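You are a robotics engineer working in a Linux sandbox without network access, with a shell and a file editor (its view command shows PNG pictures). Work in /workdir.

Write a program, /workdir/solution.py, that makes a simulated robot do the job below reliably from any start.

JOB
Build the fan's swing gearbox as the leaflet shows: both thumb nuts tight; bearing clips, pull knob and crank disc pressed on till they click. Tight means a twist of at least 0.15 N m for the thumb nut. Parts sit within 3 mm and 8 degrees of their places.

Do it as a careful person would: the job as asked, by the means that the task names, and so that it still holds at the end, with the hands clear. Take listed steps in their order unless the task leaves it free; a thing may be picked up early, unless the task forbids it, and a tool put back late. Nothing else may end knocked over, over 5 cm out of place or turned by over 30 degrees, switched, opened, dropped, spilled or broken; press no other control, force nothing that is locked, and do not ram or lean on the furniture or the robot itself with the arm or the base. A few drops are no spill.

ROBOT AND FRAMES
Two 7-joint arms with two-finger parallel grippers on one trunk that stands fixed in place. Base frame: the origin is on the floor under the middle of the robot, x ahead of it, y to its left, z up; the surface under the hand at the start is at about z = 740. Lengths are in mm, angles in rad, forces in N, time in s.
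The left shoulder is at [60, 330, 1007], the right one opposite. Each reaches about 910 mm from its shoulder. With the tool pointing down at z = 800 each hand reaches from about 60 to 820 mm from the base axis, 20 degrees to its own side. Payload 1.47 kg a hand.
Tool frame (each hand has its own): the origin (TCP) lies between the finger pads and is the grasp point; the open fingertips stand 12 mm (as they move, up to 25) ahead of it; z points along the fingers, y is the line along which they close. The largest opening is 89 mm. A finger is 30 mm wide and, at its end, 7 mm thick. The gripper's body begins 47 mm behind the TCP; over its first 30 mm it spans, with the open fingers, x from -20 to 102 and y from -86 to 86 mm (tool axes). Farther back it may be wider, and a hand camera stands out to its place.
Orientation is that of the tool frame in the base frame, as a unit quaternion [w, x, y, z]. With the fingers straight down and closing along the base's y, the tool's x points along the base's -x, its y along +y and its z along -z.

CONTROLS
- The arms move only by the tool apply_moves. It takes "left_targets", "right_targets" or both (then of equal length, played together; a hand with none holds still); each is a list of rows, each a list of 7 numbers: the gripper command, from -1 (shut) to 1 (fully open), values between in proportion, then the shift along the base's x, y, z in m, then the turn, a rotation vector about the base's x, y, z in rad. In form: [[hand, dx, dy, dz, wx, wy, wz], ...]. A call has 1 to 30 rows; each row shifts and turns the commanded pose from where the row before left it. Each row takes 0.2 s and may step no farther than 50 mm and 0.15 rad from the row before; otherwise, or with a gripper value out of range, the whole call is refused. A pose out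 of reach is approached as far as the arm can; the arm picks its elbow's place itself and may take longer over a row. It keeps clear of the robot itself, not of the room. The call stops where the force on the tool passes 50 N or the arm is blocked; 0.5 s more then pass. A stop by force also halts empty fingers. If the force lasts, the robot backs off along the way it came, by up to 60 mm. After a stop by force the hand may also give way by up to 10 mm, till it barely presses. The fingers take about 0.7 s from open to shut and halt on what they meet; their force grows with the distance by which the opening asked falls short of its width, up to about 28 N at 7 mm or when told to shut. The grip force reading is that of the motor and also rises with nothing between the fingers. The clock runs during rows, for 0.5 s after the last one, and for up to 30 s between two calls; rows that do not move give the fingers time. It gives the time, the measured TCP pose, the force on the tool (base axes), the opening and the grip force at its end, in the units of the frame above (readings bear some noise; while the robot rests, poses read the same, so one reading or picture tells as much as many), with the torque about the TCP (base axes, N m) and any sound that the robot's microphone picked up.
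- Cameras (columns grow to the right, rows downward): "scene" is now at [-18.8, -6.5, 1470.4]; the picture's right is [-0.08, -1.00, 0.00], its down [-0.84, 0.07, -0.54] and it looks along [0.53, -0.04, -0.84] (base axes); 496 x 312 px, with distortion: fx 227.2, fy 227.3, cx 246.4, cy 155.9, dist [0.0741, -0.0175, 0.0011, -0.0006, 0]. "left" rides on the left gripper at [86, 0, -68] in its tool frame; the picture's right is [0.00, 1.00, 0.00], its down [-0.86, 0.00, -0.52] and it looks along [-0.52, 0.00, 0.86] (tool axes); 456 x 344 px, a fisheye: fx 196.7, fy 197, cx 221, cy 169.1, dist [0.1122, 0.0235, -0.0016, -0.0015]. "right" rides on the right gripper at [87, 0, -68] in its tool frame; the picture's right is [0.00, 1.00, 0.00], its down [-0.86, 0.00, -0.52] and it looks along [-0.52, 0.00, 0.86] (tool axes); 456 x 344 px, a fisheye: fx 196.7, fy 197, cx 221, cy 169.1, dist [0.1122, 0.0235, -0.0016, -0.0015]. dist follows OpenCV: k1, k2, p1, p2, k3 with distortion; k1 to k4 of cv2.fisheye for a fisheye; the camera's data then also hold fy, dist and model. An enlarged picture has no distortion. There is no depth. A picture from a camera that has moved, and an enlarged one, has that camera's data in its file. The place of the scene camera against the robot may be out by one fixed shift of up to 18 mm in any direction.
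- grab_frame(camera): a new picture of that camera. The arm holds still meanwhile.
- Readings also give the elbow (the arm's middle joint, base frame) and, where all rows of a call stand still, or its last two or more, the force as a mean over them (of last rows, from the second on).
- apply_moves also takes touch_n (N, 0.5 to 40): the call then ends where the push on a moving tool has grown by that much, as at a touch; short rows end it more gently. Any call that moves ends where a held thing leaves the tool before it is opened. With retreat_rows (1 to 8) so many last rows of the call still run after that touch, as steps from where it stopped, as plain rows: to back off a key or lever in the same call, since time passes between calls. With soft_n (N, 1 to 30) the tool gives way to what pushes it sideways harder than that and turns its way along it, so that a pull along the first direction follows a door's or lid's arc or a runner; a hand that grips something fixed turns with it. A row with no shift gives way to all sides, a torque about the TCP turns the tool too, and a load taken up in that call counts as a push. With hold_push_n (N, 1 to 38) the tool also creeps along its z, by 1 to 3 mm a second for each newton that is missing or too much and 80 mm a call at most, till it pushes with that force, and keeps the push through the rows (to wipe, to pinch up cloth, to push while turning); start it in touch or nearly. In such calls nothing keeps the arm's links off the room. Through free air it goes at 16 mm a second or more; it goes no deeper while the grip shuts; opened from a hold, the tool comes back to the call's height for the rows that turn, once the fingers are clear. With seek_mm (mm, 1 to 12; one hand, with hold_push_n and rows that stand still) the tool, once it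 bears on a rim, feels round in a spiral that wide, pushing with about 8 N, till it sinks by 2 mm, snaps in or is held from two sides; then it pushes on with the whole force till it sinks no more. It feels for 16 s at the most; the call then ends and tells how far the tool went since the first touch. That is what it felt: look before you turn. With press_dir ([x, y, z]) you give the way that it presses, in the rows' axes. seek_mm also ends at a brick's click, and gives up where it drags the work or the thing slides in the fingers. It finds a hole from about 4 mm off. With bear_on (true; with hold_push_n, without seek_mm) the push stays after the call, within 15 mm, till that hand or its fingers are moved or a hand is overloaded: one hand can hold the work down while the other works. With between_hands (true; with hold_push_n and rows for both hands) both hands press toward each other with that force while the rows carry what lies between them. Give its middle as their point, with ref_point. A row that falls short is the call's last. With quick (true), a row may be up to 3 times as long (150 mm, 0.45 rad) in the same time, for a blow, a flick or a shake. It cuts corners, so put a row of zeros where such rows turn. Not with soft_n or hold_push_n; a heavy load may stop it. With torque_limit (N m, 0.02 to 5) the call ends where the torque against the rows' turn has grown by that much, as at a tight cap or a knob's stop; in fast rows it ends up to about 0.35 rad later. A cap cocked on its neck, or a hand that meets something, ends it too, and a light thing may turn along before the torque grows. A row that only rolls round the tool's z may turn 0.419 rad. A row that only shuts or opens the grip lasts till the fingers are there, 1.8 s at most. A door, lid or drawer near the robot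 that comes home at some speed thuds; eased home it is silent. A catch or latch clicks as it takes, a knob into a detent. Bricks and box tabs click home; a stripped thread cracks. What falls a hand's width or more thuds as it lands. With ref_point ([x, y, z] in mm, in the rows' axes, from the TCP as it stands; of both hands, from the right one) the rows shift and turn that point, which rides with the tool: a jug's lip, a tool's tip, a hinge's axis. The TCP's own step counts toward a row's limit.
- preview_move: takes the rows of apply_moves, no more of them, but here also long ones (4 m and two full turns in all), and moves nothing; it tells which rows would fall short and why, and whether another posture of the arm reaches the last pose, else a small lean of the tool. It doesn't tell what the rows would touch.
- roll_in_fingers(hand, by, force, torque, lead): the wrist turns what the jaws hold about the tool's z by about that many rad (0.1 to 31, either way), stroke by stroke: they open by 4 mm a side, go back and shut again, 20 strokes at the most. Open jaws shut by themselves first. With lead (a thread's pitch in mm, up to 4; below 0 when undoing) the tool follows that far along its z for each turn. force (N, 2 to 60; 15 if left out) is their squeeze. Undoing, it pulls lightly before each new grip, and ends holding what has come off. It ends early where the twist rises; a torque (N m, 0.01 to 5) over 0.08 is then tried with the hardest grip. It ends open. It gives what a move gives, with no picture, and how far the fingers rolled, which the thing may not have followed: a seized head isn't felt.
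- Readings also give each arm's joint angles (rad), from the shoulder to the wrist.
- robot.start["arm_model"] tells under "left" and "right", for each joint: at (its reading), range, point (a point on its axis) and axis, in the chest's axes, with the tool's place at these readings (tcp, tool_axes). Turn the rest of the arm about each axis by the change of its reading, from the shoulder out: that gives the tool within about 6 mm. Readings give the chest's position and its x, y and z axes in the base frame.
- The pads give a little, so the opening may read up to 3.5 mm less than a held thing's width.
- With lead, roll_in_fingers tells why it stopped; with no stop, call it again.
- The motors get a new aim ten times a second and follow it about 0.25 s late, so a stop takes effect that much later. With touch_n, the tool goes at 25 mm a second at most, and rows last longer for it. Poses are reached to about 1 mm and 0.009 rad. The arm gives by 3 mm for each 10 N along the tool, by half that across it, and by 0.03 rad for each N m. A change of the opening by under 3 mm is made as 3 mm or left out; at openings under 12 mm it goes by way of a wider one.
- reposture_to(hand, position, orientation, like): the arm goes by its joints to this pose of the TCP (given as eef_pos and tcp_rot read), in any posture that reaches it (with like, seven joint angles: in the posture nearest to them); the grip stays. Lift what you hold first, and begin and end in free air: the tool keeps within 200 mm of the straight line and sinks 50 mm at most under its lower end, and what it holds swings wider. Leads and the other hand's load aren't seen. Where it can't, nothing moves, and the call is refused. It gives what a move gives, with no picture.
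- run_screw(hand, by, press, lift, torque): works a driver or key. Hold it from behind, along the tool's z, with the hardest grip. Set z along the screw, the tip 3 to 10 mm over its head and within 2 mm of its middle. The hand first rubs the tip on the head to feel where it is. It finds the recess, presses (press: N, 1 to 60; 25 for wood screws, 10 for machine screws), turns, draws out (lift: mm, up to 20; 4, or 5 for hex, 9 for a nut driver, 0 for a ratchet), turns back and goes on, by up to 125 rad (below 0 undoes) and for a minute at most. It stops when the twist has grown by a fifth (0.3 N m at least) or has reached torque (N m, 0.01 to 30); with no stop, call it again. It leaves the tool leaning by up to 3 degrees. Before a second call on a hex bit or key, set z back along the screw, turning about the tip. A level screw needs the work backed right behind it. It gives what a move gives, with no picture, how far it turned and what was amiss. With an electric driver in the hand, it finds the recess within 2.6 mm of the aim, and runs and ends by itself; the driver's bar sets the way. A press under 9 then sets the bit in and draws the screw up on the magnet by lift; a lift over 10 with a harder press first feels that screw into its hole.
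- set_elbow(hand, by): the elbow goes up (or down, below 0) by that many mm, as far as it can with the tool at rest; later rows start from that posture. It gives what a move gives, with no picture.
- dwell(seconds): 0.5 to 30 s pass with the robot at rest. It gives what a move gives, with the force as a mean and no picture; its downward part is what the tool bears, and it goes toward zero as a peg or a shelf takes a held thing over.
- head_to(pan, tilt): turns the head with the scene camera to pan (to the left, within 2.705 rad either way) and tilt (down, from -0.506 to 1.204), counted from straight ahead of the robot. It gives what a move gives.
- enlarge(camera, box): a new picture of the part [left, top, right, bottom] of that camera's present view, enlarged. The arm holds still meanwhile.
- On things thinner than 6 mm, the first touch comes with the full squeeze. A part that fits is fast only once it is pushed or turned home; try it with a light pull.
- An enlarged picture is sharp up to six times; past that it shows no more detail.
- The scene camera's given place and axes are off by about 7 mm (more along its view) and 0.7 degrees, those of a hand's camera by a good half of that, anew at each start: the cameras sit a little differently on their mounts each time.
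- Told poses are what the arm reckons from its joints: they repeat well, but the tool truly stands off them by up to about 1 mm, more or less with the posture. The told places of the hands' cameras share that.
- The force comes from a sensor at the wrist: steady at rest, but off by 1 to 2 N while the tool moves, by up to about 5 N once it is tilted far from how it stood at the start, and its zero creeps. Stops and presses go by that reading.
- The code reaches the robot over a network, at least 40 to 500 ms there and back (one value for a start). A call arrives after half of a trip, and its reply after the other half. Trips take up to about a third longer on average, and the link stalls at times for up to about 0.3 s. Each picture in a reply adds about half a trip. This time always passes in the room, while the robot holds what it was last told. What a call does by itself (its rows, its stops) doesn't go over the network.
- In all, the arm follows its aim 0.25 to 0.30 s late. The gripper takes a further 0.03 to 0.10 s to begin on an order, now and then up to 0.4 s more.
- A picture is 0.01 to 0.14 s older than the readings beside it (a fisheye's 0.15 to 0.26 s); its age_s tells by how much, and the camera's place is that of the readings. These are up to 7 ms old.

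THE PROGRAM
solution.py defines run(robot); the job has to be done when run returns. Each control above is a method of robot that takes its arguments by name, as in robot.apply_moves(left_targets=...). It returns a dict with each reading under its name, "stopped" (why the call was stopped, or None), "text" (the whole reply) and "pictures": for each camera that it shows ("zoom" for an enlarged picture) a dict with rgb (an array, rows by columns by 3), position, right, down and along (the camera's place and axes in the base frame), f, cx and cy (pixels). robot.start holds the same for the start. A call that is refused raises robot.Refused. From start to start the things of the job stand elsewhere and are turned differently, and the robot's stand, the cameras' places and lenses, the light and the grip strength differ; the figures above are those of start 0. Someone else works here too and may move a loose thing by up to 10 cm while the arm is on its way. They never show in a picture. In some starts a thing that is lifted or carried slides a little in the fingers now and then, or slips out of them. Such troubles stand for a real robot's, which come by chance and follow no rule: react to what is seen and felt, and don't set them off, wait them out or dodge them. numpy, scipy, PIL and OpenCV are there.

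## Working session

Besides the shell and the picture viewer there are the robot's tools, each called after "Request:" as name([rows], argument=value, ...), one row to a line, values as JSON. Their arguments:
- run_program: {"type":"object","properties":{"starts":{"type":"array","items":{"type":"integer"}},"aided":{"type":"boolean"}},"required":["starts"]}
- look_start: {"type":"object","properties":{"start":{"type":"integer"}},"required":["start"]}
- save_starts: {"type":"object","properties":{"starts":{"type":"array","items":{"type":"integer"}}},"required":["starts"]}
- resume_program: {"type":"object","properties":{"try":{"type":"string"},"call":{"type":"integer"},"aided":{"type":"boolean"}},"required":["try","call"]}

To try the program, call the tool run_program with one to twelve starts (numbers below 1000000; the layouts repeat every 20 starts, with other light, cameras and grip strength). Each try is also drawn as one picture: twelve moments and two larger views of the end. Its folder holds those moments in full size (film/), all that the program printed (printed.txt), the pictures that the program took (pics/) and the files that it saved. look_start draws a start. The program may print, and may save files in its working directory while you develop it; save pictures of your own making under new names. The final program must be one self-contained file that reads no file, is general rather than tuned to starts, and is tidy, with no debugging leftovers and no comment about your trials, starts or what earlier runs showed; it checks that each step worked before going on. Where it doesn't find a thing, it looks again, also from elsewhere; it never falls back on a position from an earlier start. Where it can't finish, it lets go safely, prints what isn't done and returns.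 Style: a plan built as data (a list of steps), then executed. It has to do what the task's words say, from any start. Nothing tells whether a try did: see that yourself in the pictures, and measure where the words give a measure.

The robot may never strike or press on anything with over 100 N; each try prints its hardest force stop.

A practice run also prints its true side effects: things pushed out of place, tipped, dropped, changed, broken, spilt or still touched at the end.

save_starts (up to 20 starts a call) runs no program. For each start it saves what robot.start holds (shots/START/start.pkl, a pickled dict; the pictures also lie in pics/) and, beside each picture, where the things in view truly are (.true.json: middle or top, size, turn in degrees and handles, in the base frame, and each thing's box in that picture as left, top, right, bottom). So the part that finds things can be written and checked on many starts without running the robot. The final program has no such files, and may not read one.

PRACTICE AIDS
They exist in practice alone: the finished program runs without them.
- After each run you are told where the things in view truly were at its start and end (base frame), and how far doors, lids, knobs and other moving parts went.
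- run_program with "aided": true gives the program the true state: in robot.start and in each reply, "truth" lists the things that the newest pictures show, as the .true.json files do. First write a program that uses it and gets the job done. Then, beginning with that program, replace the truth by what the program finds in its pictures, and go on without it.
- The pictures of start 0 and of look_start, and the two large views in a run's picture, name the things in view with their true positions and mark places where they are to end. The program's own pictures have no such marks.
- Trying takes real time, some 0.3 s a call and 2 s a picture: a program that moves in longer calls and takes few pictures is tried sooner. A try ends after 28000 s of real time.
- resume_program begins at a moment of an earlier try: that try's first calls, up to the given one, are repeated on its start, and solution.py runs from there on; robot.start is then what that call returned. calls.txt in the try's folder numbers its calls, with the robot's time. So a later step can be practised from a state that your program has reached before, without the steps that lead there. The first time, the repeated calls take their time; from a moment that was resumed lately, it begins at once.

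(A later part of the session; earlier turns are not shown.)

```bash
cd /workdir && cat src/e_vision.py src/f_hand.py
```

```text
# ---------------------------------------------------------------- seeing

@dataclass(eq=False)
class Thing:
    """A part, or anything else that has a shape, where it was last seen."""
    kind: Kind
    pose: np.ndarray

    @property
    def middle(self):
        return carry(self.pose, self.kind.shape.middle)

    @property
    def points(self):
        return carry(self.pose, self.kind.shape.points)

    @property
    def lowest(self):
        return self.points[:, 2].min()

    def moved(self, by):
        return Thing(self.kind, by @ self.pose)

    def turned(self, by):
        """The thing turned about its middle."""
        return self.moved(with_point_at(by, self.middle, self.middle))

    def set_at(self, place):
        """The thing with its middle over a place, and its lowest point level with it."""
        return self.moved(shift(place - np.r_[self.middle[:2], self.lowest]))

    def distance(self, points, limit):
        return self.kind.shape.distance(carry(inverse(self.pose), points), limit)

    def hides(self, points, eye):
        back = inverse(self.pose)
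        return self.kind.shape.hides(carry(back, points), carry(back, eye))


BOARD_BLUE = np.array([0.79, 1.0, 1.23])
FAINT_EDGE = 0.03
TOOTH_BLUR = 1.1


def ramp(values, zero, one):
    return np.clip((values - zero) / (one - zero), 0, 1)


def likeness(rgb, colour):
    """How well each pixel fits a colour, from 0 to 1."""
    red, green, blue = np.moveaxis(np.log(rgb + 6), -1, 0)
    warmth, lime, light = red - blue, green - (red + blue) / 2, rgb[..., 1]
    neutral = ramp(warmth, -0.26, -0.12) * ramp(warmth, 0.44, 0.3) * ramp(np.abs(lime), 0.2, 0.1)
    yellow = ramp(lime, 0.11, 0.2) * ramp(warmth, 0.1, 0.4)
    return {
        "blue": lambda: ramp(warmth, -0.1, -0.22) * ramp(light, 20, 40),
        "green": lambda: ramp(lime - 0.4 * np.maximum(warmth, 0), 0.12, 0.3),
        "red": lambda: ramp(lime, -0.05, -0.18) * ramp(warmth, 0.1, 0.4),
        "yellow": lambda: yellow,
        "brass": lambda: np.maximum(yellow, 0.7 * ramp(light, 225, 250)),
        "white": lambda: neutral * ramp(light, 40, 110),
        "grey": lambda: neutral * ramp(light, 25, 55),
        "black": lambda: np.maximum(neutral * ramp(light, 150, 100), ramp(light, 45, 25)),
    }[colour]()


def sample(image, pixels):
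    """The image's values at a two-dimensional array of pixel positions; zero outside."""
    return cv2.remap(image, pixels.astype(np.float32), None, cv2.INTER_LINEAR)


def edge_tensor(rgb, blur):
    """For each pixel its squared relative contrast, as a vector at twice the gradient's angle and as a number."""
    smooth = cv2.GaussianBlur(rgb, (0, 0), blur)
    dx, dy = cv2.Sobel(smooth, -1, 1, 0), cv2.Sobel(smooth, -1, 0, 1)
    xx, xy, yy = [cv2.transform(product, np.ones((1, 3))) for product in (dx * dx, dx * dy, dy * dy)]
    light = cv2.GaussianBlur(smooth[..., 1], (0, 0), 3 * blur) + 50
    return np.dstack([xx - yy, 2 * xy, xx + yy]) * ((blur ** 2 + 1) / 64 / light[..., None] ** 2)


def doubled(normals):
    return np.c_[normals[:, 0] ** 2 - normals[:, 1] ** 2, 2 * normals[:, 0] * normals[:, 1]]


def camera_pose(picture):
    return shift(picture["position"]) @ turn(rotvec(np.column_stack([picture[k] for k in ("right", "down", "along")])))


class View:
    """A picture without distortion, the pose of the camera that took it, and the things that may block its sight."""

    def __init__(self, picture, correction=np.eye(4), gains=1.0, screens=()):
        self.rgb = (picture["rgb"] * gains).astype(np.float32)
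        self.focal = picture["f"]
        self.centre = np.array([picture["cx"], picture["cy"]])
        self.size = np.array(self.rgb.shape[1::-1])
        self.pose = camera_pose(picture) @ correction
        self.eye = self.pose[:3, 3]
        self.screens = list(screens)
        self.maps = {}

    def project(self, points):
        local = (points - self.eye) @ self.pose[:3, :3]
        return self.centre + self.focal * local[..., :2] / np.maximum(local[..., 2:], 1)

    def on_level(self, pixels, z):
        """Where the rays of pixels come to a height."""
        rays = (pixels - self.centre) / self.focal @ self.pose[:3, :2].T + self.pose[:3, 2]
        return self.eye + rays * (z - self.eye[2]) / np.minimum(rays[..., 2:], -1e-3)

    def scale(self, point):
        """Pixels for each mm at a point."""
        return self.focal / max((point - self.eye) @ self.pose[:3, 2], 30)

    def shows(self, points, margin=3):
        pixels = self.project(points)
        return ((pixels > margin) & (pixels < self.size - margin)).all(-1)

    def map(self, function, argument):
        """A function of the whole picture, worked out once."""
        if (function, argument) not in self.maps:
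            self.maps[function, argument] = function(self.rgb, argument)
        return self.maps[function, argument]

    def features(self, colour, zoom):
        """The picture shrunk by zoom, as edge directions and likeness to a colour."""
        smooth = cv2.GaussianBlur(np.dstack([self.rgb, self.map(likeness, colour)]), (0, 0), 0.45 / zoom)
        small = cv2.warpAffine(smooth, np.eye(2, 3) * zoom, (self.size * zoom).astype(int).tolist())
        tensor = edge_tensor(small[..., :3], 0.6)
        return np.dstack([tensor[..., :2] / (tensor[..., 2:] + (2 * FAINT_EDGE) ** 2), small[..., 3]])

    def silhouette(self, thing):
        body = np.zeros(self.size[::-1], np.uint8)
        for hull in thing.kind.shape.hulls:
            corners = np.clip(self.project(carry(thing.pose, hull)), -2000, 2000)
            cv2.fillConvexPoly(body, cv2.convexHull(np.round(corners).astype(np.int32)), 1)
        return body


class Outline:
    """Those edges of a thing that a view should show. On the silhouette the normals point outward."""

    def __init__(self, view, thing):
        self.view = view
        self.colour = thing.kind.colour
        self.scale = view.scale(thing.middle)
        rows = thing.kind.shape.edges(carry(inverse(thing.pose), view.eye))
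        points = carry(thing.pose, rows[:, :3])
        keep = np.flatnonzero(view.shows(points))
        for screen in [thing] + view.screens:
            keep = keep[~screen.hides(points[keep], view.eye)]
        self.points, self.soft = points[keep], rows[keep, 6] > 0
        self.pixels = view.project(self.points)
        along = view.project(self.points + 0.1 * rows[keep, 3:6] @ thing.pose[:3, :3].T) - self.pixels
        self.lengths = 10 * norm(along) / self.scale
        self.normals = unit(along[:, ::-1] * [-1, 1])
        self.outer = np.zeros(len(keep), bool)
        if len(keep):
            before, behind = self.across(view.silhouette(thing), np.array([-1.6, 1.6])).T
            self.normals[behind > before] *= -1
            self.outer = behind != before

    def across(self, image, steps):
        return sample(image, self.pixels[:, None] + self.normals[:, None] * steps[..., None])

    def edges(self, reach):
        """The edges met along each normal within a reach in mm: their offsets, their strengths from 0 to 1,
        and how far the part's colour ends at them."""
        stride = max(0.7, reach * self.scale / 25)
        steps = np.arange(-int(reach * self.scale / stride) - 3, int(reach * self.scale / stride) + 4) * stride
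        tensor = self.across(self.view.map(edge_tensor, 1), steps)
        if self.soft.any():
            blurred = self.view.map(edge_tensor, max(1, round(TOOTH_BLUR * self.scale)))
            tensor[self.soft] = self.across(blurred, steps)[self.soft]
        along_normal = (tensor[..., :2] * doubled(self.normals)[:, None]).sum(2)
        contrast = np.sqrt(np.maximum(along_normal - 0.3 * tensor[..., 2], 0))
        before, at, after = contrast[:, :-2], contrast[:, 1:-1], contrast[:, 2:]
        peak = (at > before) & (at >= after)
        offsets = steps[1:-1] + peak * stride / 2 * (after - before) / np.maximum(2 * at - before - after, 1e-9)
        apart = 1 + self.scale * (0.5 + 0.7 * self.soft[:, None])
        inside, outside = [self.across(self.view.map(likeness, self.colour), offsets + side * apart) for side in (-1, 1)]
        return offsets / self.scale, peak * at ** 2 / (at ** 2 + FAINT_EDGE ** 2), inside - outside

    def slack(self):
        """How far an edge may lie off its stroke, in mm."""
        return (0.2 + 0.7 / self.scale + 0.4 * self.soft)[:, None]


def evidence(thing, views):
    """The share of the thing's edges that the views show, that of its silhouette's colour, and the edges' length."""
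    sums = np.array([0, 5.0, 0, 5.0])
    for outline in (Outline(view, thing) for view in views):
        if len(outline.points):
            offsets, strengths, contrast = outline.edges(1.5)
            met = (strengths * np.exp(-0.5 * (offsets / outline.slack()) ** 2)).max(1)
            rim = outline.lengths * outline.outer
            sums += met @ outline.lengths, outline.lengths.sum(), contrast[:, offsets.shape[1] // 2] @ rim, rim.sum()
    return sums[0] / sums[1], sums[2] / sums[3], sums[1]


def refine(thing, views, spread, reach, axes=np.eye(4)):
    """The thing moved so that its outline lies on the edges found within reach (mm) of it.

    spread is how far it may be expected to shift along the three axes, and to turn about them.
    """
    frame = with_point_at(axes, 0 * X, thing.middle)
    local = inverse(frame) @ thing.pose
    moved = np.zeros(6)
    for span in sorted({reach, max(reach / 2, 1), 1}, reverse=True):
        rows = []
        for outline in (Outline(view, thing) for view in views):
            if len(outline.points):
                moves = outline.view.project(outline.points + 0.01 * frame[:3, :3].T[:, None]) - outline.pixels
                slopes = (moves * outline.normals).sum(2).T / (0.01 * outline.scale)
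                slopes = np.c_[slopes, np.cross(carry(inverse(frame), outline.points), slopes)] * spread
                offsets, strengths, contrast = outline.edges(span + 0.3)
                strengths[outline.outer] *= 0.4 + 2 * np.maximum(contrast[outline.outer], 0)
                rows.append((slopes, offsets, strengths, outline.slack(), outline.lengths[:, None]))
        step = np.zeros(6)
        for blur in span * np.geomspace(0.5, 0.1, 5):
            matrix, pull = np.eye(6), -moved
            for slopes, offsets, strengths, slack, lengths in rows:
                misses = offsets - (slopes @ step)[:, None]
                shares = strengths * np.exp(-0.5 * misses ** 2 / (blur ** 2 + 0.6 * slack ** 2))
                shares *= 0.5 * lengths / ((shares.sum(1, keepdims=True) + 0.2) * slack ** 2)
                matrix += slopes.T * shares.sum(1) @ slopes
                pull += slopes.T @ (shares * offsets).sum(1)
            step = np.linalg.solve(matrix, pull)
        moved += step
        frame = frame @ shift((step * spread)[:3]) @ turn((step * spread)[3:])
        thing = Thing(thing.kind, frame @ local)
    return thing


def stencil(outline, zoom):
    """Weights for the edge directions and the colour along an outline in its view shrunk by zoom, and their corner."""
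    pixels = outline.pixels * zoom
    corner = np.floor(pixels.min(0)) - 3
    weights = np.zeros((*(pixels.max(0) - corner + 4).astype(int)[::-1], 3), np.float32)

    def add(layers, side, values):
        np.add.at(weights[..., layers], tuple(np.round(pixels - corner + side * outline.normals).astype(int).T[::-1]), values)
    add(slice(2), 0, doubled(outline.normals) * outline.lengths[:, None])
    add(2, -1.6, outline.lengths * outline.outer)
    add(2, 1.6, -outline.lengths * outline.outer)
    return weights, corner


def search(kind, views, poses, offsets, grain):
    """Scores each pose at the best of the offsets. Gives (score, thing) pairs, the best first."""
    middle = Thing(kind, poses[0]).middle
    layers = []
    for view in views:
        zoom = min(1.0, 1 / (grain * view.scale(middle)))
        shifts = np.round((view.project(middle + offsets) - view.project(middle)) * zoom).astype(int)
        layers.append((view, zoom, view.features(kind.colour, zoom), shifts.min(0), shifts - shifts.min(0)))
    found = []
    for pose in poses:
        total, length = np.zeros(len(offsets)), 20
        for view, zoom, features, first, shifts in layers:
            outline = Outline(view, Thing(kind, pose))
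            if len(outline.points):
                weights, corner = stencil(outline, zoom)
                size = (weights.shape[1::-1] + shifts.max(0)).tolist()
                window = cv2.warpAffine(features, np.c_[np.eye(2), -corner - first], size, flags=cv2.INTER_NEAREST)
                total += cv2.matchTemplate(window, weights, cv2.TM_CCORR)[shifts[:, 1], shifts[:, 0]]
                length += outline.lengths.sum()
        found.append((total.max() / length ** 0.5, Thing(kind, shift(offsets[total.argmax()]) @ pose)))
    return sorted(found, key=lambda pair: -pair[0])


@lru_cache(maxsize=None)
def stances(kind, leaning):
    """The ways a part can be turned when it lies flat, or, if leaning, at all."""
    spacing = 26 * DEG if leaning else min(18 * DEG, 4.5 / kind.shape.reach ** 0.9)
    ups = list(kind.ups)
    if leaning:
        ups += list(unit(grid((3, 3, 3), 1) + 1e-3))
    kept = np.zeros((0, 4, 4))
    for up, yaw in itertools.product(ups, np.linspace(0, 2 * np.pi, 2 * int(np.pi / spacing), endpoint=False)):
        pose = turn(Z * yaw) @ swing(up, Z)
        if (kind.misfit(kept, pose) > 0.9 * spacing).all():
            kept = np.r_[kept, [pose]]
    return kept


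def merit(thing, views):
    """How well the views bear a thing out: the more edges the better, where it is there at all."""
    edges, colour, length = evidence(thing, views)
    return (edges + 0.5 * colour - 0.4) * length


def borne_out(thing, views, strictness=1.0):
    edges, colour, _ = evidence(thing, views)
    return colour > 0.25 * strictness and edges + 0.5 * colour > thing.kind.least_clarity * strictness


def lie_flat(thing, views):
    """The thing fitted again as lying flat, and on the board or table if it is near their level; None if it leans."""
    up = max((thing.pose[:3, :3] @ same[:3, :3] @ up for same in thing.kind.symmetries for up in thing.kind.ups),
             key=lambda axis: axis[2])
    if angle_between(up, Z) > 11 * DEG:
        return None
    thing = thing.turned(swing(up, Z))
    for level in (TABLE_Z, BOARD_Z):
        if abs(thing.lowest - level) < 3:
            return refine(thing.moved(shift(Z * (level - thing.lowest))), views, [2, 2, 0.02, 0, 0, 0.1], 2)
    return refine(thing, views, [2, 2, 2, 0, 0, 0.1], 2)


def squared_up(thing):
    """A round part turned about its own axis so that its x or z axis points up as far as it can."""
    axis = thing.kind.round_about
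    if axis is None or abs(thing.pose[2, :3] @ axis) > 0.9999:
        return thing
    up = thing.pose[2, :3]
    return Thing(thing.kind, thing.pose @ turn(Z * heading(up) if axis[2] else Y * np.arctan2(up[0], up[2])))


def locate(kind, views, place, radius, highest):
    """The best fit of a loose part near a place, with its merit; highest is how high its foot may be."""
    place = np.r_[place[:2], (TABLE_Z + highest) / 2]
    offsets = grid((radius, radius, highest - place[2] + 2), 1.2 * kind.grain)
    found = []
    for leaning in (False, True) if kind.shape.reach < 40 else (False,):
        poses = [Thing(kind, stance).set_at(place).pose for stance in stances(kind, leaning)]
        ranked = [thing for _, thing in search(kind, views, poses, offsets, kind.grain)]
        for start in ranked[:4] + [thing for thing in ranked[4:] if thing.pose[2, 2] > 0.85][:2]:
            free = squared_up(refine(start, views, [3, 3, 3, 0.2, 0.2, 0.2], 3 * kind.grain))
            found.append((0.8 * merit(free, views), free))
            flat = lie_flat(free, views)
            if flat:
                found.append((merit(flat, views) * (1 if kind.lean(flat.pose) < 0.1 else 0.92), flat))
    return max(found, key=lambda pair: pair[0])


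def track(thing, views, radius, spread=(2, 2, 0.05, 0, 0, 0.1)):
    """A thing found again where it was or, if that fits clearly better, after a slide of up to radius."""
    stayed = refine(thing, views, spread, 2)
    grain = thing.kind.grain
    start = search(thing.kind, views, [thing.pose], grid((radius, radius, 0), grain / 1.5), grain)[0][1]
    if norm(start.middle - stayed.middle) < grain + 0.5:
        return stayed
    slid = refine(start, views, spread, 2.5 * grain)
    return slid if 0.8 * merit(slid, views) > merit(stayed, views) else stayed


# ---------------------------------------------------------------- cameras and hands

class Camera:
    """One of the robot's cameras, with what has been learned about its mounting and its colour cast."""

    def __init__(self, robot, name):
        self.robot = robot
        self.name = name
        self.lens = robot.start["pictures"][name]
        self.correction = np.eye(4)
        self.gains = np.ones(3)

    def look(self, pose, point, size, screens=()):
        """An enlarged view, size mm wide, of a point; pose is the camera's as the robot tells it."""
        lens = self.lens
        matrix = np.array([[lens["f"], 0, lens["cx"]], [0, lens["fy"], lens["cy"]], [0, 0, 1]])
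        rim = carry(inverse(pose @ self.correction), point) + size / 2 * np.array([-X, -Y, X, Y])
        project = cv2.fisheye.projectPoints if lens["model"] == "fisheye" else cv2.projectPoints
        pixels = project(rim[None], 0 * X, 0 * X, matrix, np.array(lens["dist"], float))[0].reshape(4, 2)
        limits = np.array(lens["rgb"].shape[1::-1])
        first = np.clip(pixels.min(0), 0, limits - 30)
        box = np.r_[first, np.clip(pixels.max(0), first + 30, limits)].tolist()
        picture = self.robot.enlarge(camera=self.name, box=box)["pictures"]["zoom"]
        return View(picture, self.correction, self.gains, screens)

    def balance(self, view):
        """Takes out the colour cast, by the board's blue in a view."""
        blue = view.rgb[(view.rgb[..., 2] > 1.15 * view.rgb[..., 0]) & (view.rgb[..., 1] > 50)]
        if len(blue) > 2000:
            self.gains = self.gains * BOARD_BLUE / np.median(blue / blue[:, 1:2], 0)


def line(start, end, stride, sweep=None):
    """Poses from start (left out) to end, in a straight line; sweep is the turn about the vertical."""
    if sweep is None:
        sweep = wrap(yaw_of(end) - yaw_of(start))
    lean = rotvec(inverse(start) @ turn(-Z * sweep) @ end)
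    way = end[:3, 3] - start[:3, 3]
    count = 1 + int(max(norm(way) / stride, (abs(sweep) + norm(lean)) / 0.145))
    return [with_point_at(turn(Z * sweep * s) @ start @ turn(lean * s), 0 * X, start[:3, 3] + way * s)
            for s in np.arange(1, count + 1) / count]


def gap_between(a, b):
    """How far apart two tool poses are, a turn counted as the way of a point 50 mm off."""
    return max(norm(a[:3, 3] - b[:3, 3]), 50 * norm(rotvec(inverse(a) @ b)))


class Hand:
    """Moves one hand and keeps its latest readings. load is what it holds, in the tool's frame."""

    def __init__(self, robot, side):
        self.robot = robot
        self.side = side
        self.shoulder = carry(MIRROR[side], SHOULDER)
        self.parking = MIRROR[side] @ shift([380, -560, 1020]) @ attitude(1.2) @ MIRROR[side]
        self.sounds = []
        self.note(robot.start)
        self.aim = self.pose
        self.grip = self.opening
        self.load = None
        self.camera = Camera(robot, side)
        self.mount = inverse(self.pose) @ camera_pose(self.camera.lens)

    def note(self, reply):
        def reading(name):
            return np.array(reply[f"{self.side}_{name}"], float)
        self.pose = shift(reading("eef_pos")) @ turn(Rotation.from_quat(np.roll(reading("tcp_rot"), -1)).as_rotvec())
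        self.opening = float(reading("opening"))
        self.force = reading("ft_force")
        self.torque = reading("ft_torque")
        self.joints = reading("joint angles")
        self.sounds += [row for row in reply["text"].splitlines() if row.startswith("heard")]
        return reply

    def look(self, point, size, screens=()):
        fingers = Thing(Kind("fingers", "black", finger_shape(round(self.opening, 1))), self.pose)
        return self.camera.look(self.pose @ self.mount, point, size, [fingers, *screens])

    def follow(self, path, **options):
        """Moves through the poses, one row each. Returns why it was stopped, or None."""
        for first in range(0, len(path), 30):
            poses = [self.aim] + path[first:first + 30]
            grip = np.clip(2 * self.grip / FULL_OPENING - 1, -1, 1)
            rows = [np.r_[grip, (b[:3, 3] - a[:3, 3]) / 1000, rotvec(b @ inverse(a))].tolist()
                    for a, b in zip(poses, poses[1:])]
            stopped = self.note(self.robot.apply_moves(**{f"{self.side}_targets": rows}, **options))["stopped"]
            self.aim = self.pose if stopped else poses[-1]
            if self.load and self.opening < self.grip + 1.5:
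                lost, self.load = self.load, None
                raise Setback(f"the {lost.kind.name} slipped from the fingers")
            if stopped:
                return stopped
        return None

    def open_to(self, opening):
        if abs(opening - self.grip) > 0.3:
            self.grip = opening
            self.follow([self.aim] * 2)

    def move(self, path):
        """Moves through free air, and makes sure that the tool ends where it should."""
        goal = path[-1]
        for attempt in range(4):
            stopped = self.follow(path + [goal])
            if stopped:
                raise Setback(f"the {self.side} hand was stopped: {stopped}")
            miss = gap_between(self.pose, goal)
            if miss < 0.9 + 0.5 * attempt:
                return
            if miss > 4:
                self.note(self.robot.set_elbow(hand=self.side, by=200))
            elif attempt == 0:
                self.follow([goal] * 2)
            self.aim = self.pose
            path = line(self.aim, goal, 20)
        raise Setback(f"the {self.side} hand does not get to its goal")

    def feel_to(self, goal, touch=3.0, stride=4.0):
        """Moves slowly in a straight line till it touches something. True if it did."""
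        return self.follow(line(self.aim, goal, stride), touch_n=touch) is not None

    def sweep_to(self, goal):
        """The turn about the vertical that leads to the goal without winding up the wrist."""
        swing_round = wrap(heading(goal[:3, 3] - self.shoulder) - heading(self.pose[:3, 3] - self.shoulder))
        likely = swing_round + MIRROR[self.side][1, 1] * (self.joints[6] - posture(self.side, goal)[1])
        return likely + wrap(yaw_of(goal) - yaw_of(self.aim) - likely)
```

```bash
cd /workdir && cat src/g_bench.py src/h_plan.py
```

```text
# ---------------------------------------------------------------- what is known of the table

class Bench:
    """Where everything was last seen. The fitted parts are kept by seat, in the case's frame."""

    def __init__(self, board, leaflet, case):
        self.board = board
        self.leaflet = leaflet
        self.gearbox = case
        self.fitted = {}
        self.loose = []

    @property
    def fixtures(self):
        return Thing(FIXTURES, self.board.pose)

    def standing(self, without=None):
        """The things on the board."""
        return [thing for thing in [self.fixtures, self.gearbox] + self.loose if thing is not without]

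    def near(self, place, radius, without=None):
        return [thing for thing in self.standing(without) if thing.distance(place[None], radius)[0] < radius]

    def tallest(self):
        return max(BOARD_Z + 56, self.gearbox.points[:, 2].max())

    def on_table(self, points):
        """Which points lie where a loose part can: on the board, or on the table round it."""
        x, y, _ = np.moveaxis(carry(inverse(self.board.pose), points), -1, 0)
        behind, along, _ = np.moveaxis(carry(inverse(self.leaflet.pose), points), -1, 0)
        return (x > -202) & (x < 300) & (y > -407) & (y < 475) & ((behind < -8) | (np.abs(along) > 225))

    def record(self, seat, part):
        """Notes the part that sits in a seat, or None, and so what the gearbox looks like."""
        self.fitted = {key: value for key, value in {**self.fitted, seat: part}.items() if value}
        solids = list(CASE.shape.solids)
        for thing in self.fitted.values():
            for solid in map(copy.copy, thing.kind.shape.solids):
                solid.pose = thing.pose @ solid.pose
                solids.append(solid)
        self.gearbox.kind = replace(CASE, name="gearbox", shape=Shape(*solids))

    def clearance(self, balls, poses, without=None, limit=4.0):
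        """For each pose of a set of balls, how far they stay from everything, counted up to the limit."""
        poses = np.reshape(poses, (-1, 4, 4))
        least = np.full(len(poses), float(limit))
        points = balls[balls[:, 3] == 0]
        for group in (points[::11], balls[balls[:, 3] > 0], points):
            free = least > 0
            if not len(group) or not free.any():
                continue
            centres = group[:, :3] @ np.swapaxes(poses[free, :3, :3], 1, 2) + poses[free, None, :3, 3]
            far = limit + group[:, 3].max()
            gaps = np.minimum(centres[..., 2] - TABLE_Z, self.leaflet.distance(centres, far + 7) - 7)
            low = centres[..., 2] - group[:, 3] < self.tallest() + limit
            if low.any():
                lows = centres[low]
                middle, radius = (lows.min(0) + lows.max(0)) / 2, norm(np.ptp(lows, axis=0)) / 2 + far
                things = [self.board] + self.near(middle, radius, without)
                gaps[low] = np.min([gaps[low]] + [thing.distance(lows, far) for thing in things], 0)
            least[free] = np.minimum(least[free], (gaps - group[:, 3]).min(-1))
        return least

    def free_spots(self, place, room):
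        """Three places on the board with about so much room round them, and not far from a place."""
        spots = carry(self.board.pose, grid((120, 340, 0), 20))
        gaps = np.min([thing.distance(spots + Z * 3, room) for thing in self.standing()], 0)
        border = (BOARD_HALF - np.abs(carry(inverse(self.board.pose), spots)[:, :2])).min(1)
        chosen = []
        for spot in spots[np.argsort(norm(spots - place) / 12 - np.minimum(gaps, border))]:
            if all(norm(spot - other) > 100 for other in chosen):
                chosen.append(spot)
        return chosen[:3]


def overview(robot):
    """The board, the leaflet and the case as the scene camera shows them."""
    camera = Camera(robot, "scene")
    for pan, tilt in ((0, 0.9), (0, 1.15), (0.35, 0.8), (-0.35, 0.8)):
        robot.head_to(pan=pan, tilt=tilt)
        pose = camera_pose(robot.grab_frame(camera="scene")["pictures"]["scene"])
        view = camera.look(pose, carry(pose, Z * 900), 1500)
        blue = cv2.morphologyEx((view.map(likeness, "blue") > 0.3).astype(np.uint8), cv2.MORPH_OPEN, np.ones((3, 3)))
        patches = cv2.findContours(blue, cv2.RETR_EXTERNAL, cv2.CHAIN_APPROX_SIMPLE)[0]
        if not patches:
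            continue
        rim = view.on_level(max(patches, key=cv2.contourArea)[:, 0], BOARD_Z)
        middle = np.r_[cv2.minAreaRect(rim[:, :2].astype(np.float32))[0], BOARD_Z]
        camera.balance(view)
        view = camera.look(pose, middle + [90, 0, 60], 950)
        board = loose_fit(Thing(BOARD, shift(middle)), view, np.arange(-15, 16, 3) * DEG, 40, 5.0)
        leaflet = Thing(LEAFLET, board.pose @ shift([250, 0, TABLE_Z - BOARD_Z]))
        leaflet = level_fit(leaflet, view, np.arange(-24, 25, 2) * DEG, 100, 5.0)
        if min(evidence(board, [view])[0], evidence(leaflet, [view])[0]) < 0.3:
            continue
        for y in (0, -200, 200):
            case = Thing(CASE, board.pose @ shift(Y * y))
            view = camera.look(pose, case.middle, 400)
            case = level_fit(case, view, np.arange(0, 360, 5) * DEG, 130, 2.0)
            if borne_out(case, [view]):
                level = shift([*board.pose[:2, 3], BOARD_Z]) @ turn(Z * heading(board.pose[:3, 0])) @ inverse(board.pose)
                return Bench(board.moved(level), leaflet.moved(level), case.moved(level))
    raise CannotFinish("the board, the leaflet and the gear case are not all in sight")


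def level_fit(thing, view, yaws, radius, grain):
    """A thing found in a view after a slide and a turn on the surface that it stands on."""
    for _ in range(2):
        offsets = grid((radius, radius, 0), grain / 2) @ thing.pose[:3, :3].T
        thing = search(thing.kind, [view], [thing.pose @ turn(Z * yaw) for yaw in yaws], offsets, grain)[0][1]
        radius = 5 * grain
    return refine(thing, [view], [5, 5, 0, 0, 0, 0.1], 2 * grain, thing.pose)


def loose_fit(thing, view, yaws, radius, grain):
    """A thing as it appears to a camera whose place is known only roughly."""
    ray = unit(thing.middle - view.eye)
    depths = np.linspace(-0.8, 0.8, 11) * radius
    for coarseness in (2.5, 1):
        poses = [shift(ray * depth) @ thing.pose @ turn(Z * yaw) for depth in depths for yaw in yaws]
        offsets = grid((radius, radius, 0), coarseness * grain / 2) @ view.pose[:3, :3].T
        ranked = search(thing.kind, [view], poses, offsets, coarseness * grain)
        thing, radius, yaws, depths = ranked[0][1], 4 * grain, np.array([-1, 0, 1]) * DEG, depths[2:-2]
    spread = [5 * grain] * 3 + [0.02] * 3
    thing = max((refine(thing, [view], spread, 3 * grain) for _, thing in ranked[:5]), key=lambda fit: merit(fit, [view]))
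    return refine(thing, [view], spread, grain)


def hand_eye(views, cases):
    """The camera's correction and the case's pose that explain how the case appeared, and the misfit in pixels."""
    points = CASE.shape.points[::25]
    guess = shift([*cases[0].pose[:2, 3], BOARD_Z]) @ turn(Z * heading(cases[0].pose[:3, 0]))
    spread = np.r_[[5] * 3, [0.01] * 3, 50, 50, 0.3, 0.002, 0.002, 0.5, [0.2] * 3 * len(views)]

    def unpack(values):
        rows = (values * spread).reshape(-1, 3)
        return shift(rows[0]) @ turn(rows[1]), guess @ shift(rows[2]) @ turn(rows[3]), rows[4:]

    def misses(values):
        correction, case, slips = unpack(values)
        found = [values]
        for view, seen, slip in zip(views, cases, slips):
            appears = view.pose @ inverse(view.pose @ correction) @ shift(slip) @ case
            found.append((view.project(carry(appears, points)) - view.project(carry(seen.pose, points))).ravel())
        return np.concatenate(found)
    solution = least_squares(misses, 0 * spread)
    return *unpack(solution.x)[:2], solution.fun[len(spread):].std()


def sightings(bench, kind, views):
    """Places where the views show a patch of the kind's colour that no known thing explains, the likeliest first."""
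    found = []
    for view in views:
        pixels = np.dstack(np.meshgrid(*map(np.arange, view.size)))
        scale = view.scale(view.on_level(view.size / 2, BOARD_Z))
        known = sum(view.silhouette(thing) for thing in bench.standing() + [bench.leaflet] + view.screens[:1])
        free = (cv2.dilate(known, np.ones((int(5 * scale),) * 2)) == 0) & bench.on_table(view.on_level(pixels, TABLE_Z))
        patches = cv2.morphologyEx(view.map(likeness, kind.colour) * free, cv2.MORPH_OPEN, np.ones((int(2.5 * scale),) * 2))
        patches = cv2.GaussianBlur(patches, (0, 0), 0.5 * kind.shape.reach * scale)
        peaks = (patches >= cv2.dilate(patches, np.ones((15, 15)))) & (patches > 0.06)
        found += zip(patches[peaks], view.on_level(pixels[peaks], BOARD_Z + 0.25 * kind.shape.reach + 2))
    places = [carry(bench.board.pose, hole) for hole in RACK_HOLES if kind in (STEEL_AXLE, BRASS_AXLE)]
    for _, place in sorted(found, key=lambda pair: -pair[0]):
        if all(norm(place - other) > kind.shape.reach for other in places):
            places.append(place)
    return places


# ---------------------------------------------------------------- choosing grips

COST_LIMIT = 22.0
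RELEASE_GAP = 5.0


@dataclass
class Grasp:
    """A way to pick a part up: the part's pose as it is taken to be, and the tool's pose in the part's frame."""
    cost: float = COST_LIMIT
    hand: Hand = None
    part: np.ndarray = None
    hold: np.ndarray = None
    width: float = 0.0
    opening: float = 0.0


@lru_cache(maxsize=None)
def pad_holds(width, zs, half_x, pitch):
    """Tool poses, pitched about the closing line, whose pads bear on a patch of a part, and how poorly they do."""
    patch = np.array(list(itertools.product(np.linspace(-half_x, half_x, 9), [0], np.linspace(*zs, 15))))
    tool = shift(patch.mean(0)) @ attitude(0, pitch)
    tips = grid((12, 0, 14), 1) * [1.5, 0, 1]
    x, _, z = np.moveaxis(carry(inverse(tool), patch) - tips[:, None], -1, 0)
    inside = 4.9 - corner_distance(np.abs(x) - 10.9, z + 4.9)
    weights = ramp(inside, 0, 1.5) + 1e-9
    weights /= weights.sum(1, keepdims=True)
    length = np.sqrt(12 * np.abs(weights @ np.square(patch).sum(1) - np.square(weights @ patch).sum(1)))
    depth = inside.max(1)
    firm = (depth > 1.5) & (length > 2.2)
    holds = np.array([tool @ shift(tip - Z * tip_reach(width)) for tip in tips[firm]])
    return holds, 5 / length[firm] + 4 / depth[firm] + np.square(tips[firm] / [20, 1, 30]).sum(1)


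@lru_cache(maxsize=None)
def working_balls(width, opening):
    """The room that the hand needs to shut from an opening to a width."""
    shut, wide = hand_balls(width), hand_balls(opening)
    return np.r_[shut[shut[:, 3] == 0], wide + np.outer(wide[:, 3] > 0, [0, 0, 0, 3])]


def leaning_cost(tools):
    tilt, roll = tilt_of(tools) / DEG, np.arcsin(np.minimum(np.abs(tools[..., 2, 1]), 1)) / DEG
    return np.where((tilt > -33) & (tilt < 62) & (roll < 35), (tilt / 45) ** 2 + (roll / 12) ** 2, np.inf)


def rate_holds(bench, side, targets, holds, costs, balls, limit, slack, without=None):
    """For each hold, its cost with the part at the best of the targets, and that target's pose.

    targets is a pair of poses and their own costs. Holds that cost over the limit, or slack more than the best, get inf.
    """
    poses, rough = targets[0], targets[1] + leaning_cost(targets[0] @ holds[0])
    best, chosen = np.full(len(holds), np.inf), np.zeros(len(holds), int)
    for index in np.argsort(rough):
        bar = np.minimum(best, min(limit, best.min() + slack)) - 0.05
        if (costs + rough[index] >= bar).all():
            break
        total = costs + rough[index] + 0.6 * posture(side, poses[index] @ holds[costs.argmin()])[0]
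        hopeful = np.flatnonzero(total < bar)
        gaps = bench.clearance(balls, poses[index] @ holds[hopeful], without)
        total = total[hopeful] + 2 / np.maximum(gaps, 1e-3) - 0.5
        better = (total < bar[hopeful]) & (gaps > 0.3)
        best[hopeful[better]], chosen[hopeful[better]] = total[better], index
    return best, poses[chosen]


def choose_grasp(bench, hands, thing, goals, failed, limit=COST_LIMIT):
    """The best way to pick a thing up so that it can be put at one of the goals; failed lists tool poses to shun."""
    starts = thing.kind.equivalents(thing.pose)
    families = []
    for grip, pitch in itertools.product(thing.kind.grips, np.arange(-180, 180, 7.5) * DEG):
        holds, costs = pad_holds(grip.width, grip.zs, grip.half_x, pitch)
        hold = turn(Z * grip.spin) @ holds[costs.argmin()]
        shunned = np.array([sum(1.5 * (gap_between(tool, other) < 20) for other in failed) for tool in starts @ hold])
        bound = costs.min() + leaning_cost(starts @ hold).min() + (goals[1] + leaning_cost(goals[0] @ hold)).min()
        families += [(bound + extra, grip, grip.width + gap, holds, costs + extra, shunned)
                     for gap, extra in ((14, 0), (7, 1))]
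    best = Grasp(limit)
    for bound, grip, opening, holds, costs, shunned in sorted(families, key=lambda family: family[0]):
        holds = turn(Z * grip.spin) @ holds
        for hand in hands if bound < best.cost - 0.6 else ():
            picked, parts = rate_holds(bench, hand.side, (starts, shunned), holds, costs,
                                       working_balls(grip.width, opening), best.cost, 5, thing)
            placed, _ = rate_holds(bench, hand.side, goals, holds, picked,
                                   working_balls(grip.width, grip.width + RELEASE_GAP), best.cost, 0, thing)
            index = placed.argmin()
            if placed[index] < best.cost:
                best = Grasp(placed[index], hand, parts[index], holds[index], grip.width, opening)
    return best


def choose_goal(bench, hand, goals):
    """The goal that a hand gets its load to most easily; it may have to let go a little above it."""
    balls = working_balls(round(hand.opening), round(hand.opening) + RELEASE_GAP)
    for lift in (0, 1.5, 3):
        cost, poses = rate_holds(bench, hand.side, (shift(Z * lift) @ goals[0], goals[1]),
                                 inverse(hand.load.pose)[None], np.zeros(1), balls, COST_LIMIT, 0)
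        if cost[0] < COST_LIMIT:
            return shift(-Z * lift) @ poses[0]
    raise Setback(f"the {hand.load.kind.name} cannot be put there as it is held")


def resting_goals(bench, kind, place):
    """Poses on free spots of the board from which a part settles upright or, at a cost, on its side or head."""
    poses, costs = [], []
    for spot, up in itertools.product(bench.free_spots(place, kind.shape.reach + 60), kind.ups):
        thing = Thing(kind, turn(Y * np.pi) if up[2] < 0 else swing(up, Z)).set_at(0 * X)
        feet = thing.points[thing.points[:, 2] < 0.3]
        tipping = [(np.cross(Z, way), np.arctan2((feet @ way).max(), thing.middle[2])) for way in (X, -X, Y, -Y)]
        if up is Z and max(angle for _, angle in tipping) < 15 * DEG:
            continue
        leans = [(0, thing)] + [(2 * share, thing.turned(turn(axis * angle * share)).set_at(0 * X))
                                for axis, angle in tipping if angle > 15 * DEG for share in (0.25, 0.5)]
        for there in shift(spot) @ SPINS:
            onward = 0 if up is Z else 8 - 4 * up[2] + min(3, strain_to_right(kind, there @ thing.pose))
            poses += [there @ leaning.pose for _, leaning in leans]
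            costs += [onward + cost for cost, _ in leans]
    ends = kind.symmetries if kind.round_about is not Z else kind.symmetries[::1 + kind.same_inverted]
    return np.concatenate([np.array(poses) @ end for end in ends]), np.tile(costs, len(ends))


def strain_to_right(kind, pose):
    """How hard it is for either arm to take a lying part so that it can stand it up."""
    tools = [pose @ same @ turn(Z * grip.spin) @ attitude(0, 67 * DEG) for same in kind.symmetries for grip in kind.grips]
    return min([posture(side, tool)[0] for tool in tools if leaning_cost(tool) < 1 for side in MIRROR], default=np.inf)
```

```bash
cd /workdir && cat src/i_crew.py
```

```text
# ---------------------------------------------------------------- getting about and finding things

class Scout:
    """Moves the hands over the table, one at a time, and keeps the bench's record up to date."""

    def __init__(self, robot):
        self.robot = robot
        self.hands = [Hand(robot, side) for side in ("left", "right")]
        self.hand = self.hands[0]
        self.bench = None
        self.surveys = 0
        self.last_place = None

    def get_ready(self):
        """Parks the arms, finds the board and the case, and calibrates the hands' cameras on the case."""
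        for hand in self.hands:
            above = upright(hand.aim, max(hand.aim[2, 3], hand.parking[2, 3]))
            hand.move(line(hand.aim, above, 40) + line(above, hand.parking, 45, hand.sweep_to(hand.parking)))
        self.bench = overview(self.robot)
        for hand in self.hands:
            self.calibrate(hand)
        self.survey()

    def use(self, hand):
        """Makes a hand the working one, and parks the other."""
        if hand is not self.hand:
            self.travel(self.hand.parking)
            self.hand = hand

    def balls(self):
        """The working hand with its load."""
        balls = hand_balls(round(self.hand.opening))
        if self.hand.load:
            points = self.hand.load.points[::3]
            balls = np.r_[balls, np.c_[points, np.zeros(len(points))]]
        return balls

    def cruising_height(self, tool):
        """The height of the TCP at which the hand and its load pass over everything, tilted or not."""
        balls = self.balls()
        tilts = line(upright(tool, tool[2, 3]), tool, 50) + [upright(tool, 0)]
        return self.bench.tallest() + 12 - min((balls[:, :3] @ pose[2, :3] - balls[:, 3]).min() for pose in tilts)

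    def raised(self, tool, extra=0.0):
        return shift(Z * max(self.cruising_height(tool) + extra - tool[2, 3], 0)) @ tool

    def travel(self, goal):
        """Goes up, across with the tool pointing down, and down to a goal; the tool tilts only on the spot."""
        hand = self.hand
        stride = 32 if hand.load else 45
        for extra in (0, 40, 90, 150, 230):
            start, end = self.raised(hand.aim, extra), self.raised(goal, extra)
            first, last = upright(start, start[2, 3]), upright(end, end[2, 3])
            legs = [line(start, first, stride), line(first, last, stride, hand.sweep_to(last)), line(last, end, stride)]
            if self.bench.clearance(self.balls(), np.array(sum(legs, []))).min() > 0:
                break
        else:
            raise Setback("there is no free way for the hand")
        legs = [line(hand.aim, start, 20), *legs, line(end, goal, 20)]
        if gap_between(hand.aim, goal) < 12:
            legs = [line(hand.aim, goal, 6)]
        hand.move([pose for leg in legs for pose in leg + leg[-1:] * (len(leg) > 1)])

    def stations(self, place, heights, aheads, hands=None, yaws=SPINS):
        """A hand, and tool poses from which its camera, at one of the heights, has a place the given ways ahead."""
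        hands = hands or ([self.hand] if self.hand.load else self.hands)
        found = []
        for rank, (height, ways) in enumerate(itertools.product(heights, aheads)):
            for hand, spin in itertools.product(hands, yaws):
                eye = hand.mount[:3, 3]
                poses = [with_point_at(spin @ attitude(0), eye + [-way, 0, height], place) for way in ways]
                cost = max(posture(hand.side, pose)[0] for pose in poses)
                balls = self.balls() if hand is self.hand else hand_balls(round(hand.opening))
                if cost < 4 and self.bench.clearance(balls, np.array(poses), limit=15).min() > 10:
                    cost += 0.3 * rank + 0.3 * abs(hand.sweep_to(poses[0])) + (hand is not self.hand)
                    found.append((cost, hand, poses))
            if found and min(cost for cost, _, _ in found) < 1.2 + 0.3 * rank:
                break
        if not found:
            raise Setback("a place is out of the cameras' reach")
        return min(found, key=lambda choice: choice[0])[1:]

    def views_of(self, place, size, heights, aheads, screens=()):
        hand, poses = self.stations(place, heights, aheads)
        self.use(hand)
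        views = []
        for pose in poses:
            self.travel(pose)
            views.append(self.look(place, size, screens))
        return views

    def look(self, place, size, screens=()):
        hand = self.hand
        return hand.look(place, size, [*screens] + ([hand.load.moved(hand.pose)] if hand.load else []))

    def wide_view(self, place, size):
        return self.views_of(np.r_[place[:2], BOARD_Z], size, (330, 280), ([100], [60], [170], [240]))[0]

    def calibrate(self, hand):
        """Works out how a hand's camera really sits, from views of the case all round."""
        bench = self.bench
        self.use(hand)
        for height in (135, 165, 150):
            views, cases = [], []
            for yaw, tilt in ((90, 0), (90, -25), (45, 0), (150, 0), (-150, 0), (-90, 0)):
                pose = shift(bench.gearbox.pose[:3, 3] + Z * height) @ attitude(MIRROR[hand.side][1, 1] * yaw * DEG, tilt * DEG)
                if posture(hand.side, pose)[0] > 3 or bench.clearance(self.balls(), pose, limit=25)[0] < 20:
                    continue
                self.travel(pose)
                view = hand.look(carry(bench.gearbox.pose, Z * 15), 200 if views else 240)
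                hand.camera.balance(view)
                case = loose_fit(bench.gearbox, view, np.array([0] if views else [0, 3, -3, 177, 180, 183]) * DEG, 25 if views else 40, 1.0)
                if evidence(case, [view])[0] > 0.55:
                    if not views:
                        self.follow_case(case.pose)
                    views.append(view)
                    cases.append(case)
            if len(views) >= 4:
                correction, case, misfit = hand_eye(views, cases)
                if misfit < 0.45:
                    hand.camera.correction = correction
                    self.follow_case(case)
                    return
        raise CannotFinish(f"the {hand.side} camera does not show the gear case clearly")

    def follow_case(self, pose):
        """Takes a better sight of the case as one of the board and the leaflet, too."""
        bench = self.bench
        slide = shift((pose[:3, 3] - bench.gearbox.pose[:3, 3]) * [1, 1, 0])
        bench.board, bench.leaflet = bench.board.moved(slide), bench.leaflet.moved(slide)
        bench.gearbox.pose = shift([*pose[:2, 3], BOARD_Z]) @ turn(Z * heading(pose[:3, 0]))

    def survey(self):
        """Looks over the whole board, each time from other places, and makes a new list of the loose parts."""
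        bench = self.bench
        aside = np.array([np.cos(2.4 * self.surveys), np.sin(2.4 * self.surveys), 0]) * 45 * (self.surveys > 0)
        size = 300 if self.surveys else 240
        self.surveys += 1
        views = []
        for row, y in enumerate(np.linspace(-360, 360, 5)):
            for x in (-150, 0, 150)[::(-1) ** row]:
                try:
                    views.append(self.wide_view(carry(bench.board.pose, [x, y, 0]) + aside, size))
                except Setback as setback:
                    print(f"Survey: {setback}.")
        board = refine(refine(bench.board, views, [5, 5, 0, 0, 0, 0.02], 14), views, [2, 2, 0, 0, 0, 0.01], 3)
        bench.leaflet = bench.leaflet.moved(board.pose @ inverse(bench.board.pose))
        bench.board = board
        bench.loose = []
        self.identify(views)

    def missing(self):
        """The kinds of which a part is neither fitted, nor held, nor known to lie somewhere."""
        known = [thing.kind for thing in [*self.bench.fitted.values(), *self.bench.loose, self.hand.load] if thing]
        return [kind for kind in KINDS if known.count(kind) < kind.number]

    def identify(self, views):
        """Takes a close look at whatever in the views may be a missing part."""
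        for kind in self.missing():
            for place in sightings(self.bench, kind, views)[:7]:
                if kind in self.missing() and all(thing.distance(place[None], 3)[0] > 2 for thing in self.bench.loose):
                    try:
                        self.inspect(place, kind)
                    except Setback as setback:
                        print(f"Looking for the {kind.name}: {setback}.")

    def inspect(self, place, expected, radius=14):
        """Looks closely at a place, and records the missing part that lies there, if any."""
        bench, big = self.bench, expected is COVER
        views = self.views_of(place, 250 if big else 62 + 2 * radius, (240, 200) if big else (170,),
                              ([20, 90], [5, 55], [70, 140]), bench.near(place, 45))
        highest = bench.tallest() if bench.gearbox.distance(place[None], 9)[0] < 8 else BOARD_Z + 6
        found = []
        for kind in sorted(self.missing(), key=lambda kind: kind is not expected):
            middle = views[0].project(place + grid((14, 14, 0), 1.0))[None]
            if kind is expected or (kind is COVER) == big and sample(views[0].map(likeness, kind.colour), middle).mean() > 0.05:
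                score, thing = locate(kind, views, place, 60 if big else radius, highest)
                if borne_out(thing, views) and all(other.distance(thing.middle[None], 2)[0] > 1 for other in bench.loose):
                    found.append((score, thing))
                    if kind is expected and borne_out(thing, views, 1.3):
                        break
        if found:
            bench.loose.append(max(found, key=lambda pair: pair[0])[1])

    def review(self, place):
        """Brings the record of all that lies round a place up to date."""
        bench = self.bench
        view = self.wide_view(place, 300)
        if view.shows(bench.gearbox.middle, 60):
            self.find_gearbox(view)
        for thing in [thing for thing in bench.loose if view.shows(thing.points).all()]:
            if not borne_out(track(thing, [view], 2), [view], 0.7):
                bench.loose.remove(thing)
        self.identify([view])

    def find_gearbox(self, view):
        gearbox = self.bench.gearbox
        for aside in (None, 0 * X, 90 * Y, -90 * Y, 80 * X, -80 * X):
            if aside is None:
                seen = track(gearbox, [view], 8)
            else:
                view = self.wide_view(gearbox.middle + aside, 380)
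                seen = level_fit(gearbox.moved(shift(aside)), view, np.arange(0, 360, 5) * DEG, 120, 2.0)
            if borne_out(seen, [view]):
                gearbox.pose = seen.pose
                return
        raise CannotFinish("the gearbox is nowhere in sight")

    def find(self, kind):
        """A loose part of a kind. If none is known it is looked for, first where the hand last was."""
        looks = [lambda: self.inspect(self.last_place, kind, 22), lambda: self.review(self.last_place)] + [self.survey] * 1
        for look in looks[2 * (self.last_place is None):] + [None]:
            known = [thing for thing in self.bench.loose if thing.kind is kind]
            if known:
                return min(known, key=lambda thing: norm(thing.middle - self.hand.pose[:3, 3]))
            if look:
                look()
        raise CannotFinish(f"the {kind.name} is nowhere in sight")

    def spot(self, thing, place, tool):
        """Finds a thing again, looking down on a place of it with the hand turned as in a tool pose."""
        hand = self.hand
        self.last_place = place
        level = self.raised(upright(tool, place[2] + 50))
        for x, y in ((70, 0), (30, 0), (20, 100), (20, -100), (0, 0)):
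            pose = with_point_at(level, [x, y, level[2, 3] - place[2]], place)
            if (posture(hand.side, pose)[0] < 6 and self.bench.clearance(self.balls(), pose)[0] > 3
                    and not (hand.load and hand.load.hides(carry(inverse(pose), [place]), hand.mount[:3, 3])[0])):
                self.travel(pose)
                self.glance(thing, 7, (2, 2, 0.05, 0, 0, 0.1))
                return
        raise Setback(f"there is no good view of the {thing.kind.name}")

    def glance(self, thing, radius=3, spread=(0.5, 0.5, 0.5, 0, 0, 0.02)):
        """Finds a thing again from where the hand is."""
        bench = self.bench
        view = self.look(thing.middle, 1.9 * thing.kind.shape.reach + 30, bench.near(thing.middle, 45, thing))
        if Outline(view, thing).lengths.sum() < 2.5 * thing.kind.shape.reach and radius < 5:
            return
        seen = track(thing, [view], radius, spread)
        if not borne_out(seen, [view], 0.75):
            bench.loose = [other for other in bench.loose if other is not thing]
            raise Setback(f"the {thing.kind.name} is not where it was")
        thing.pose = seen.pose
```

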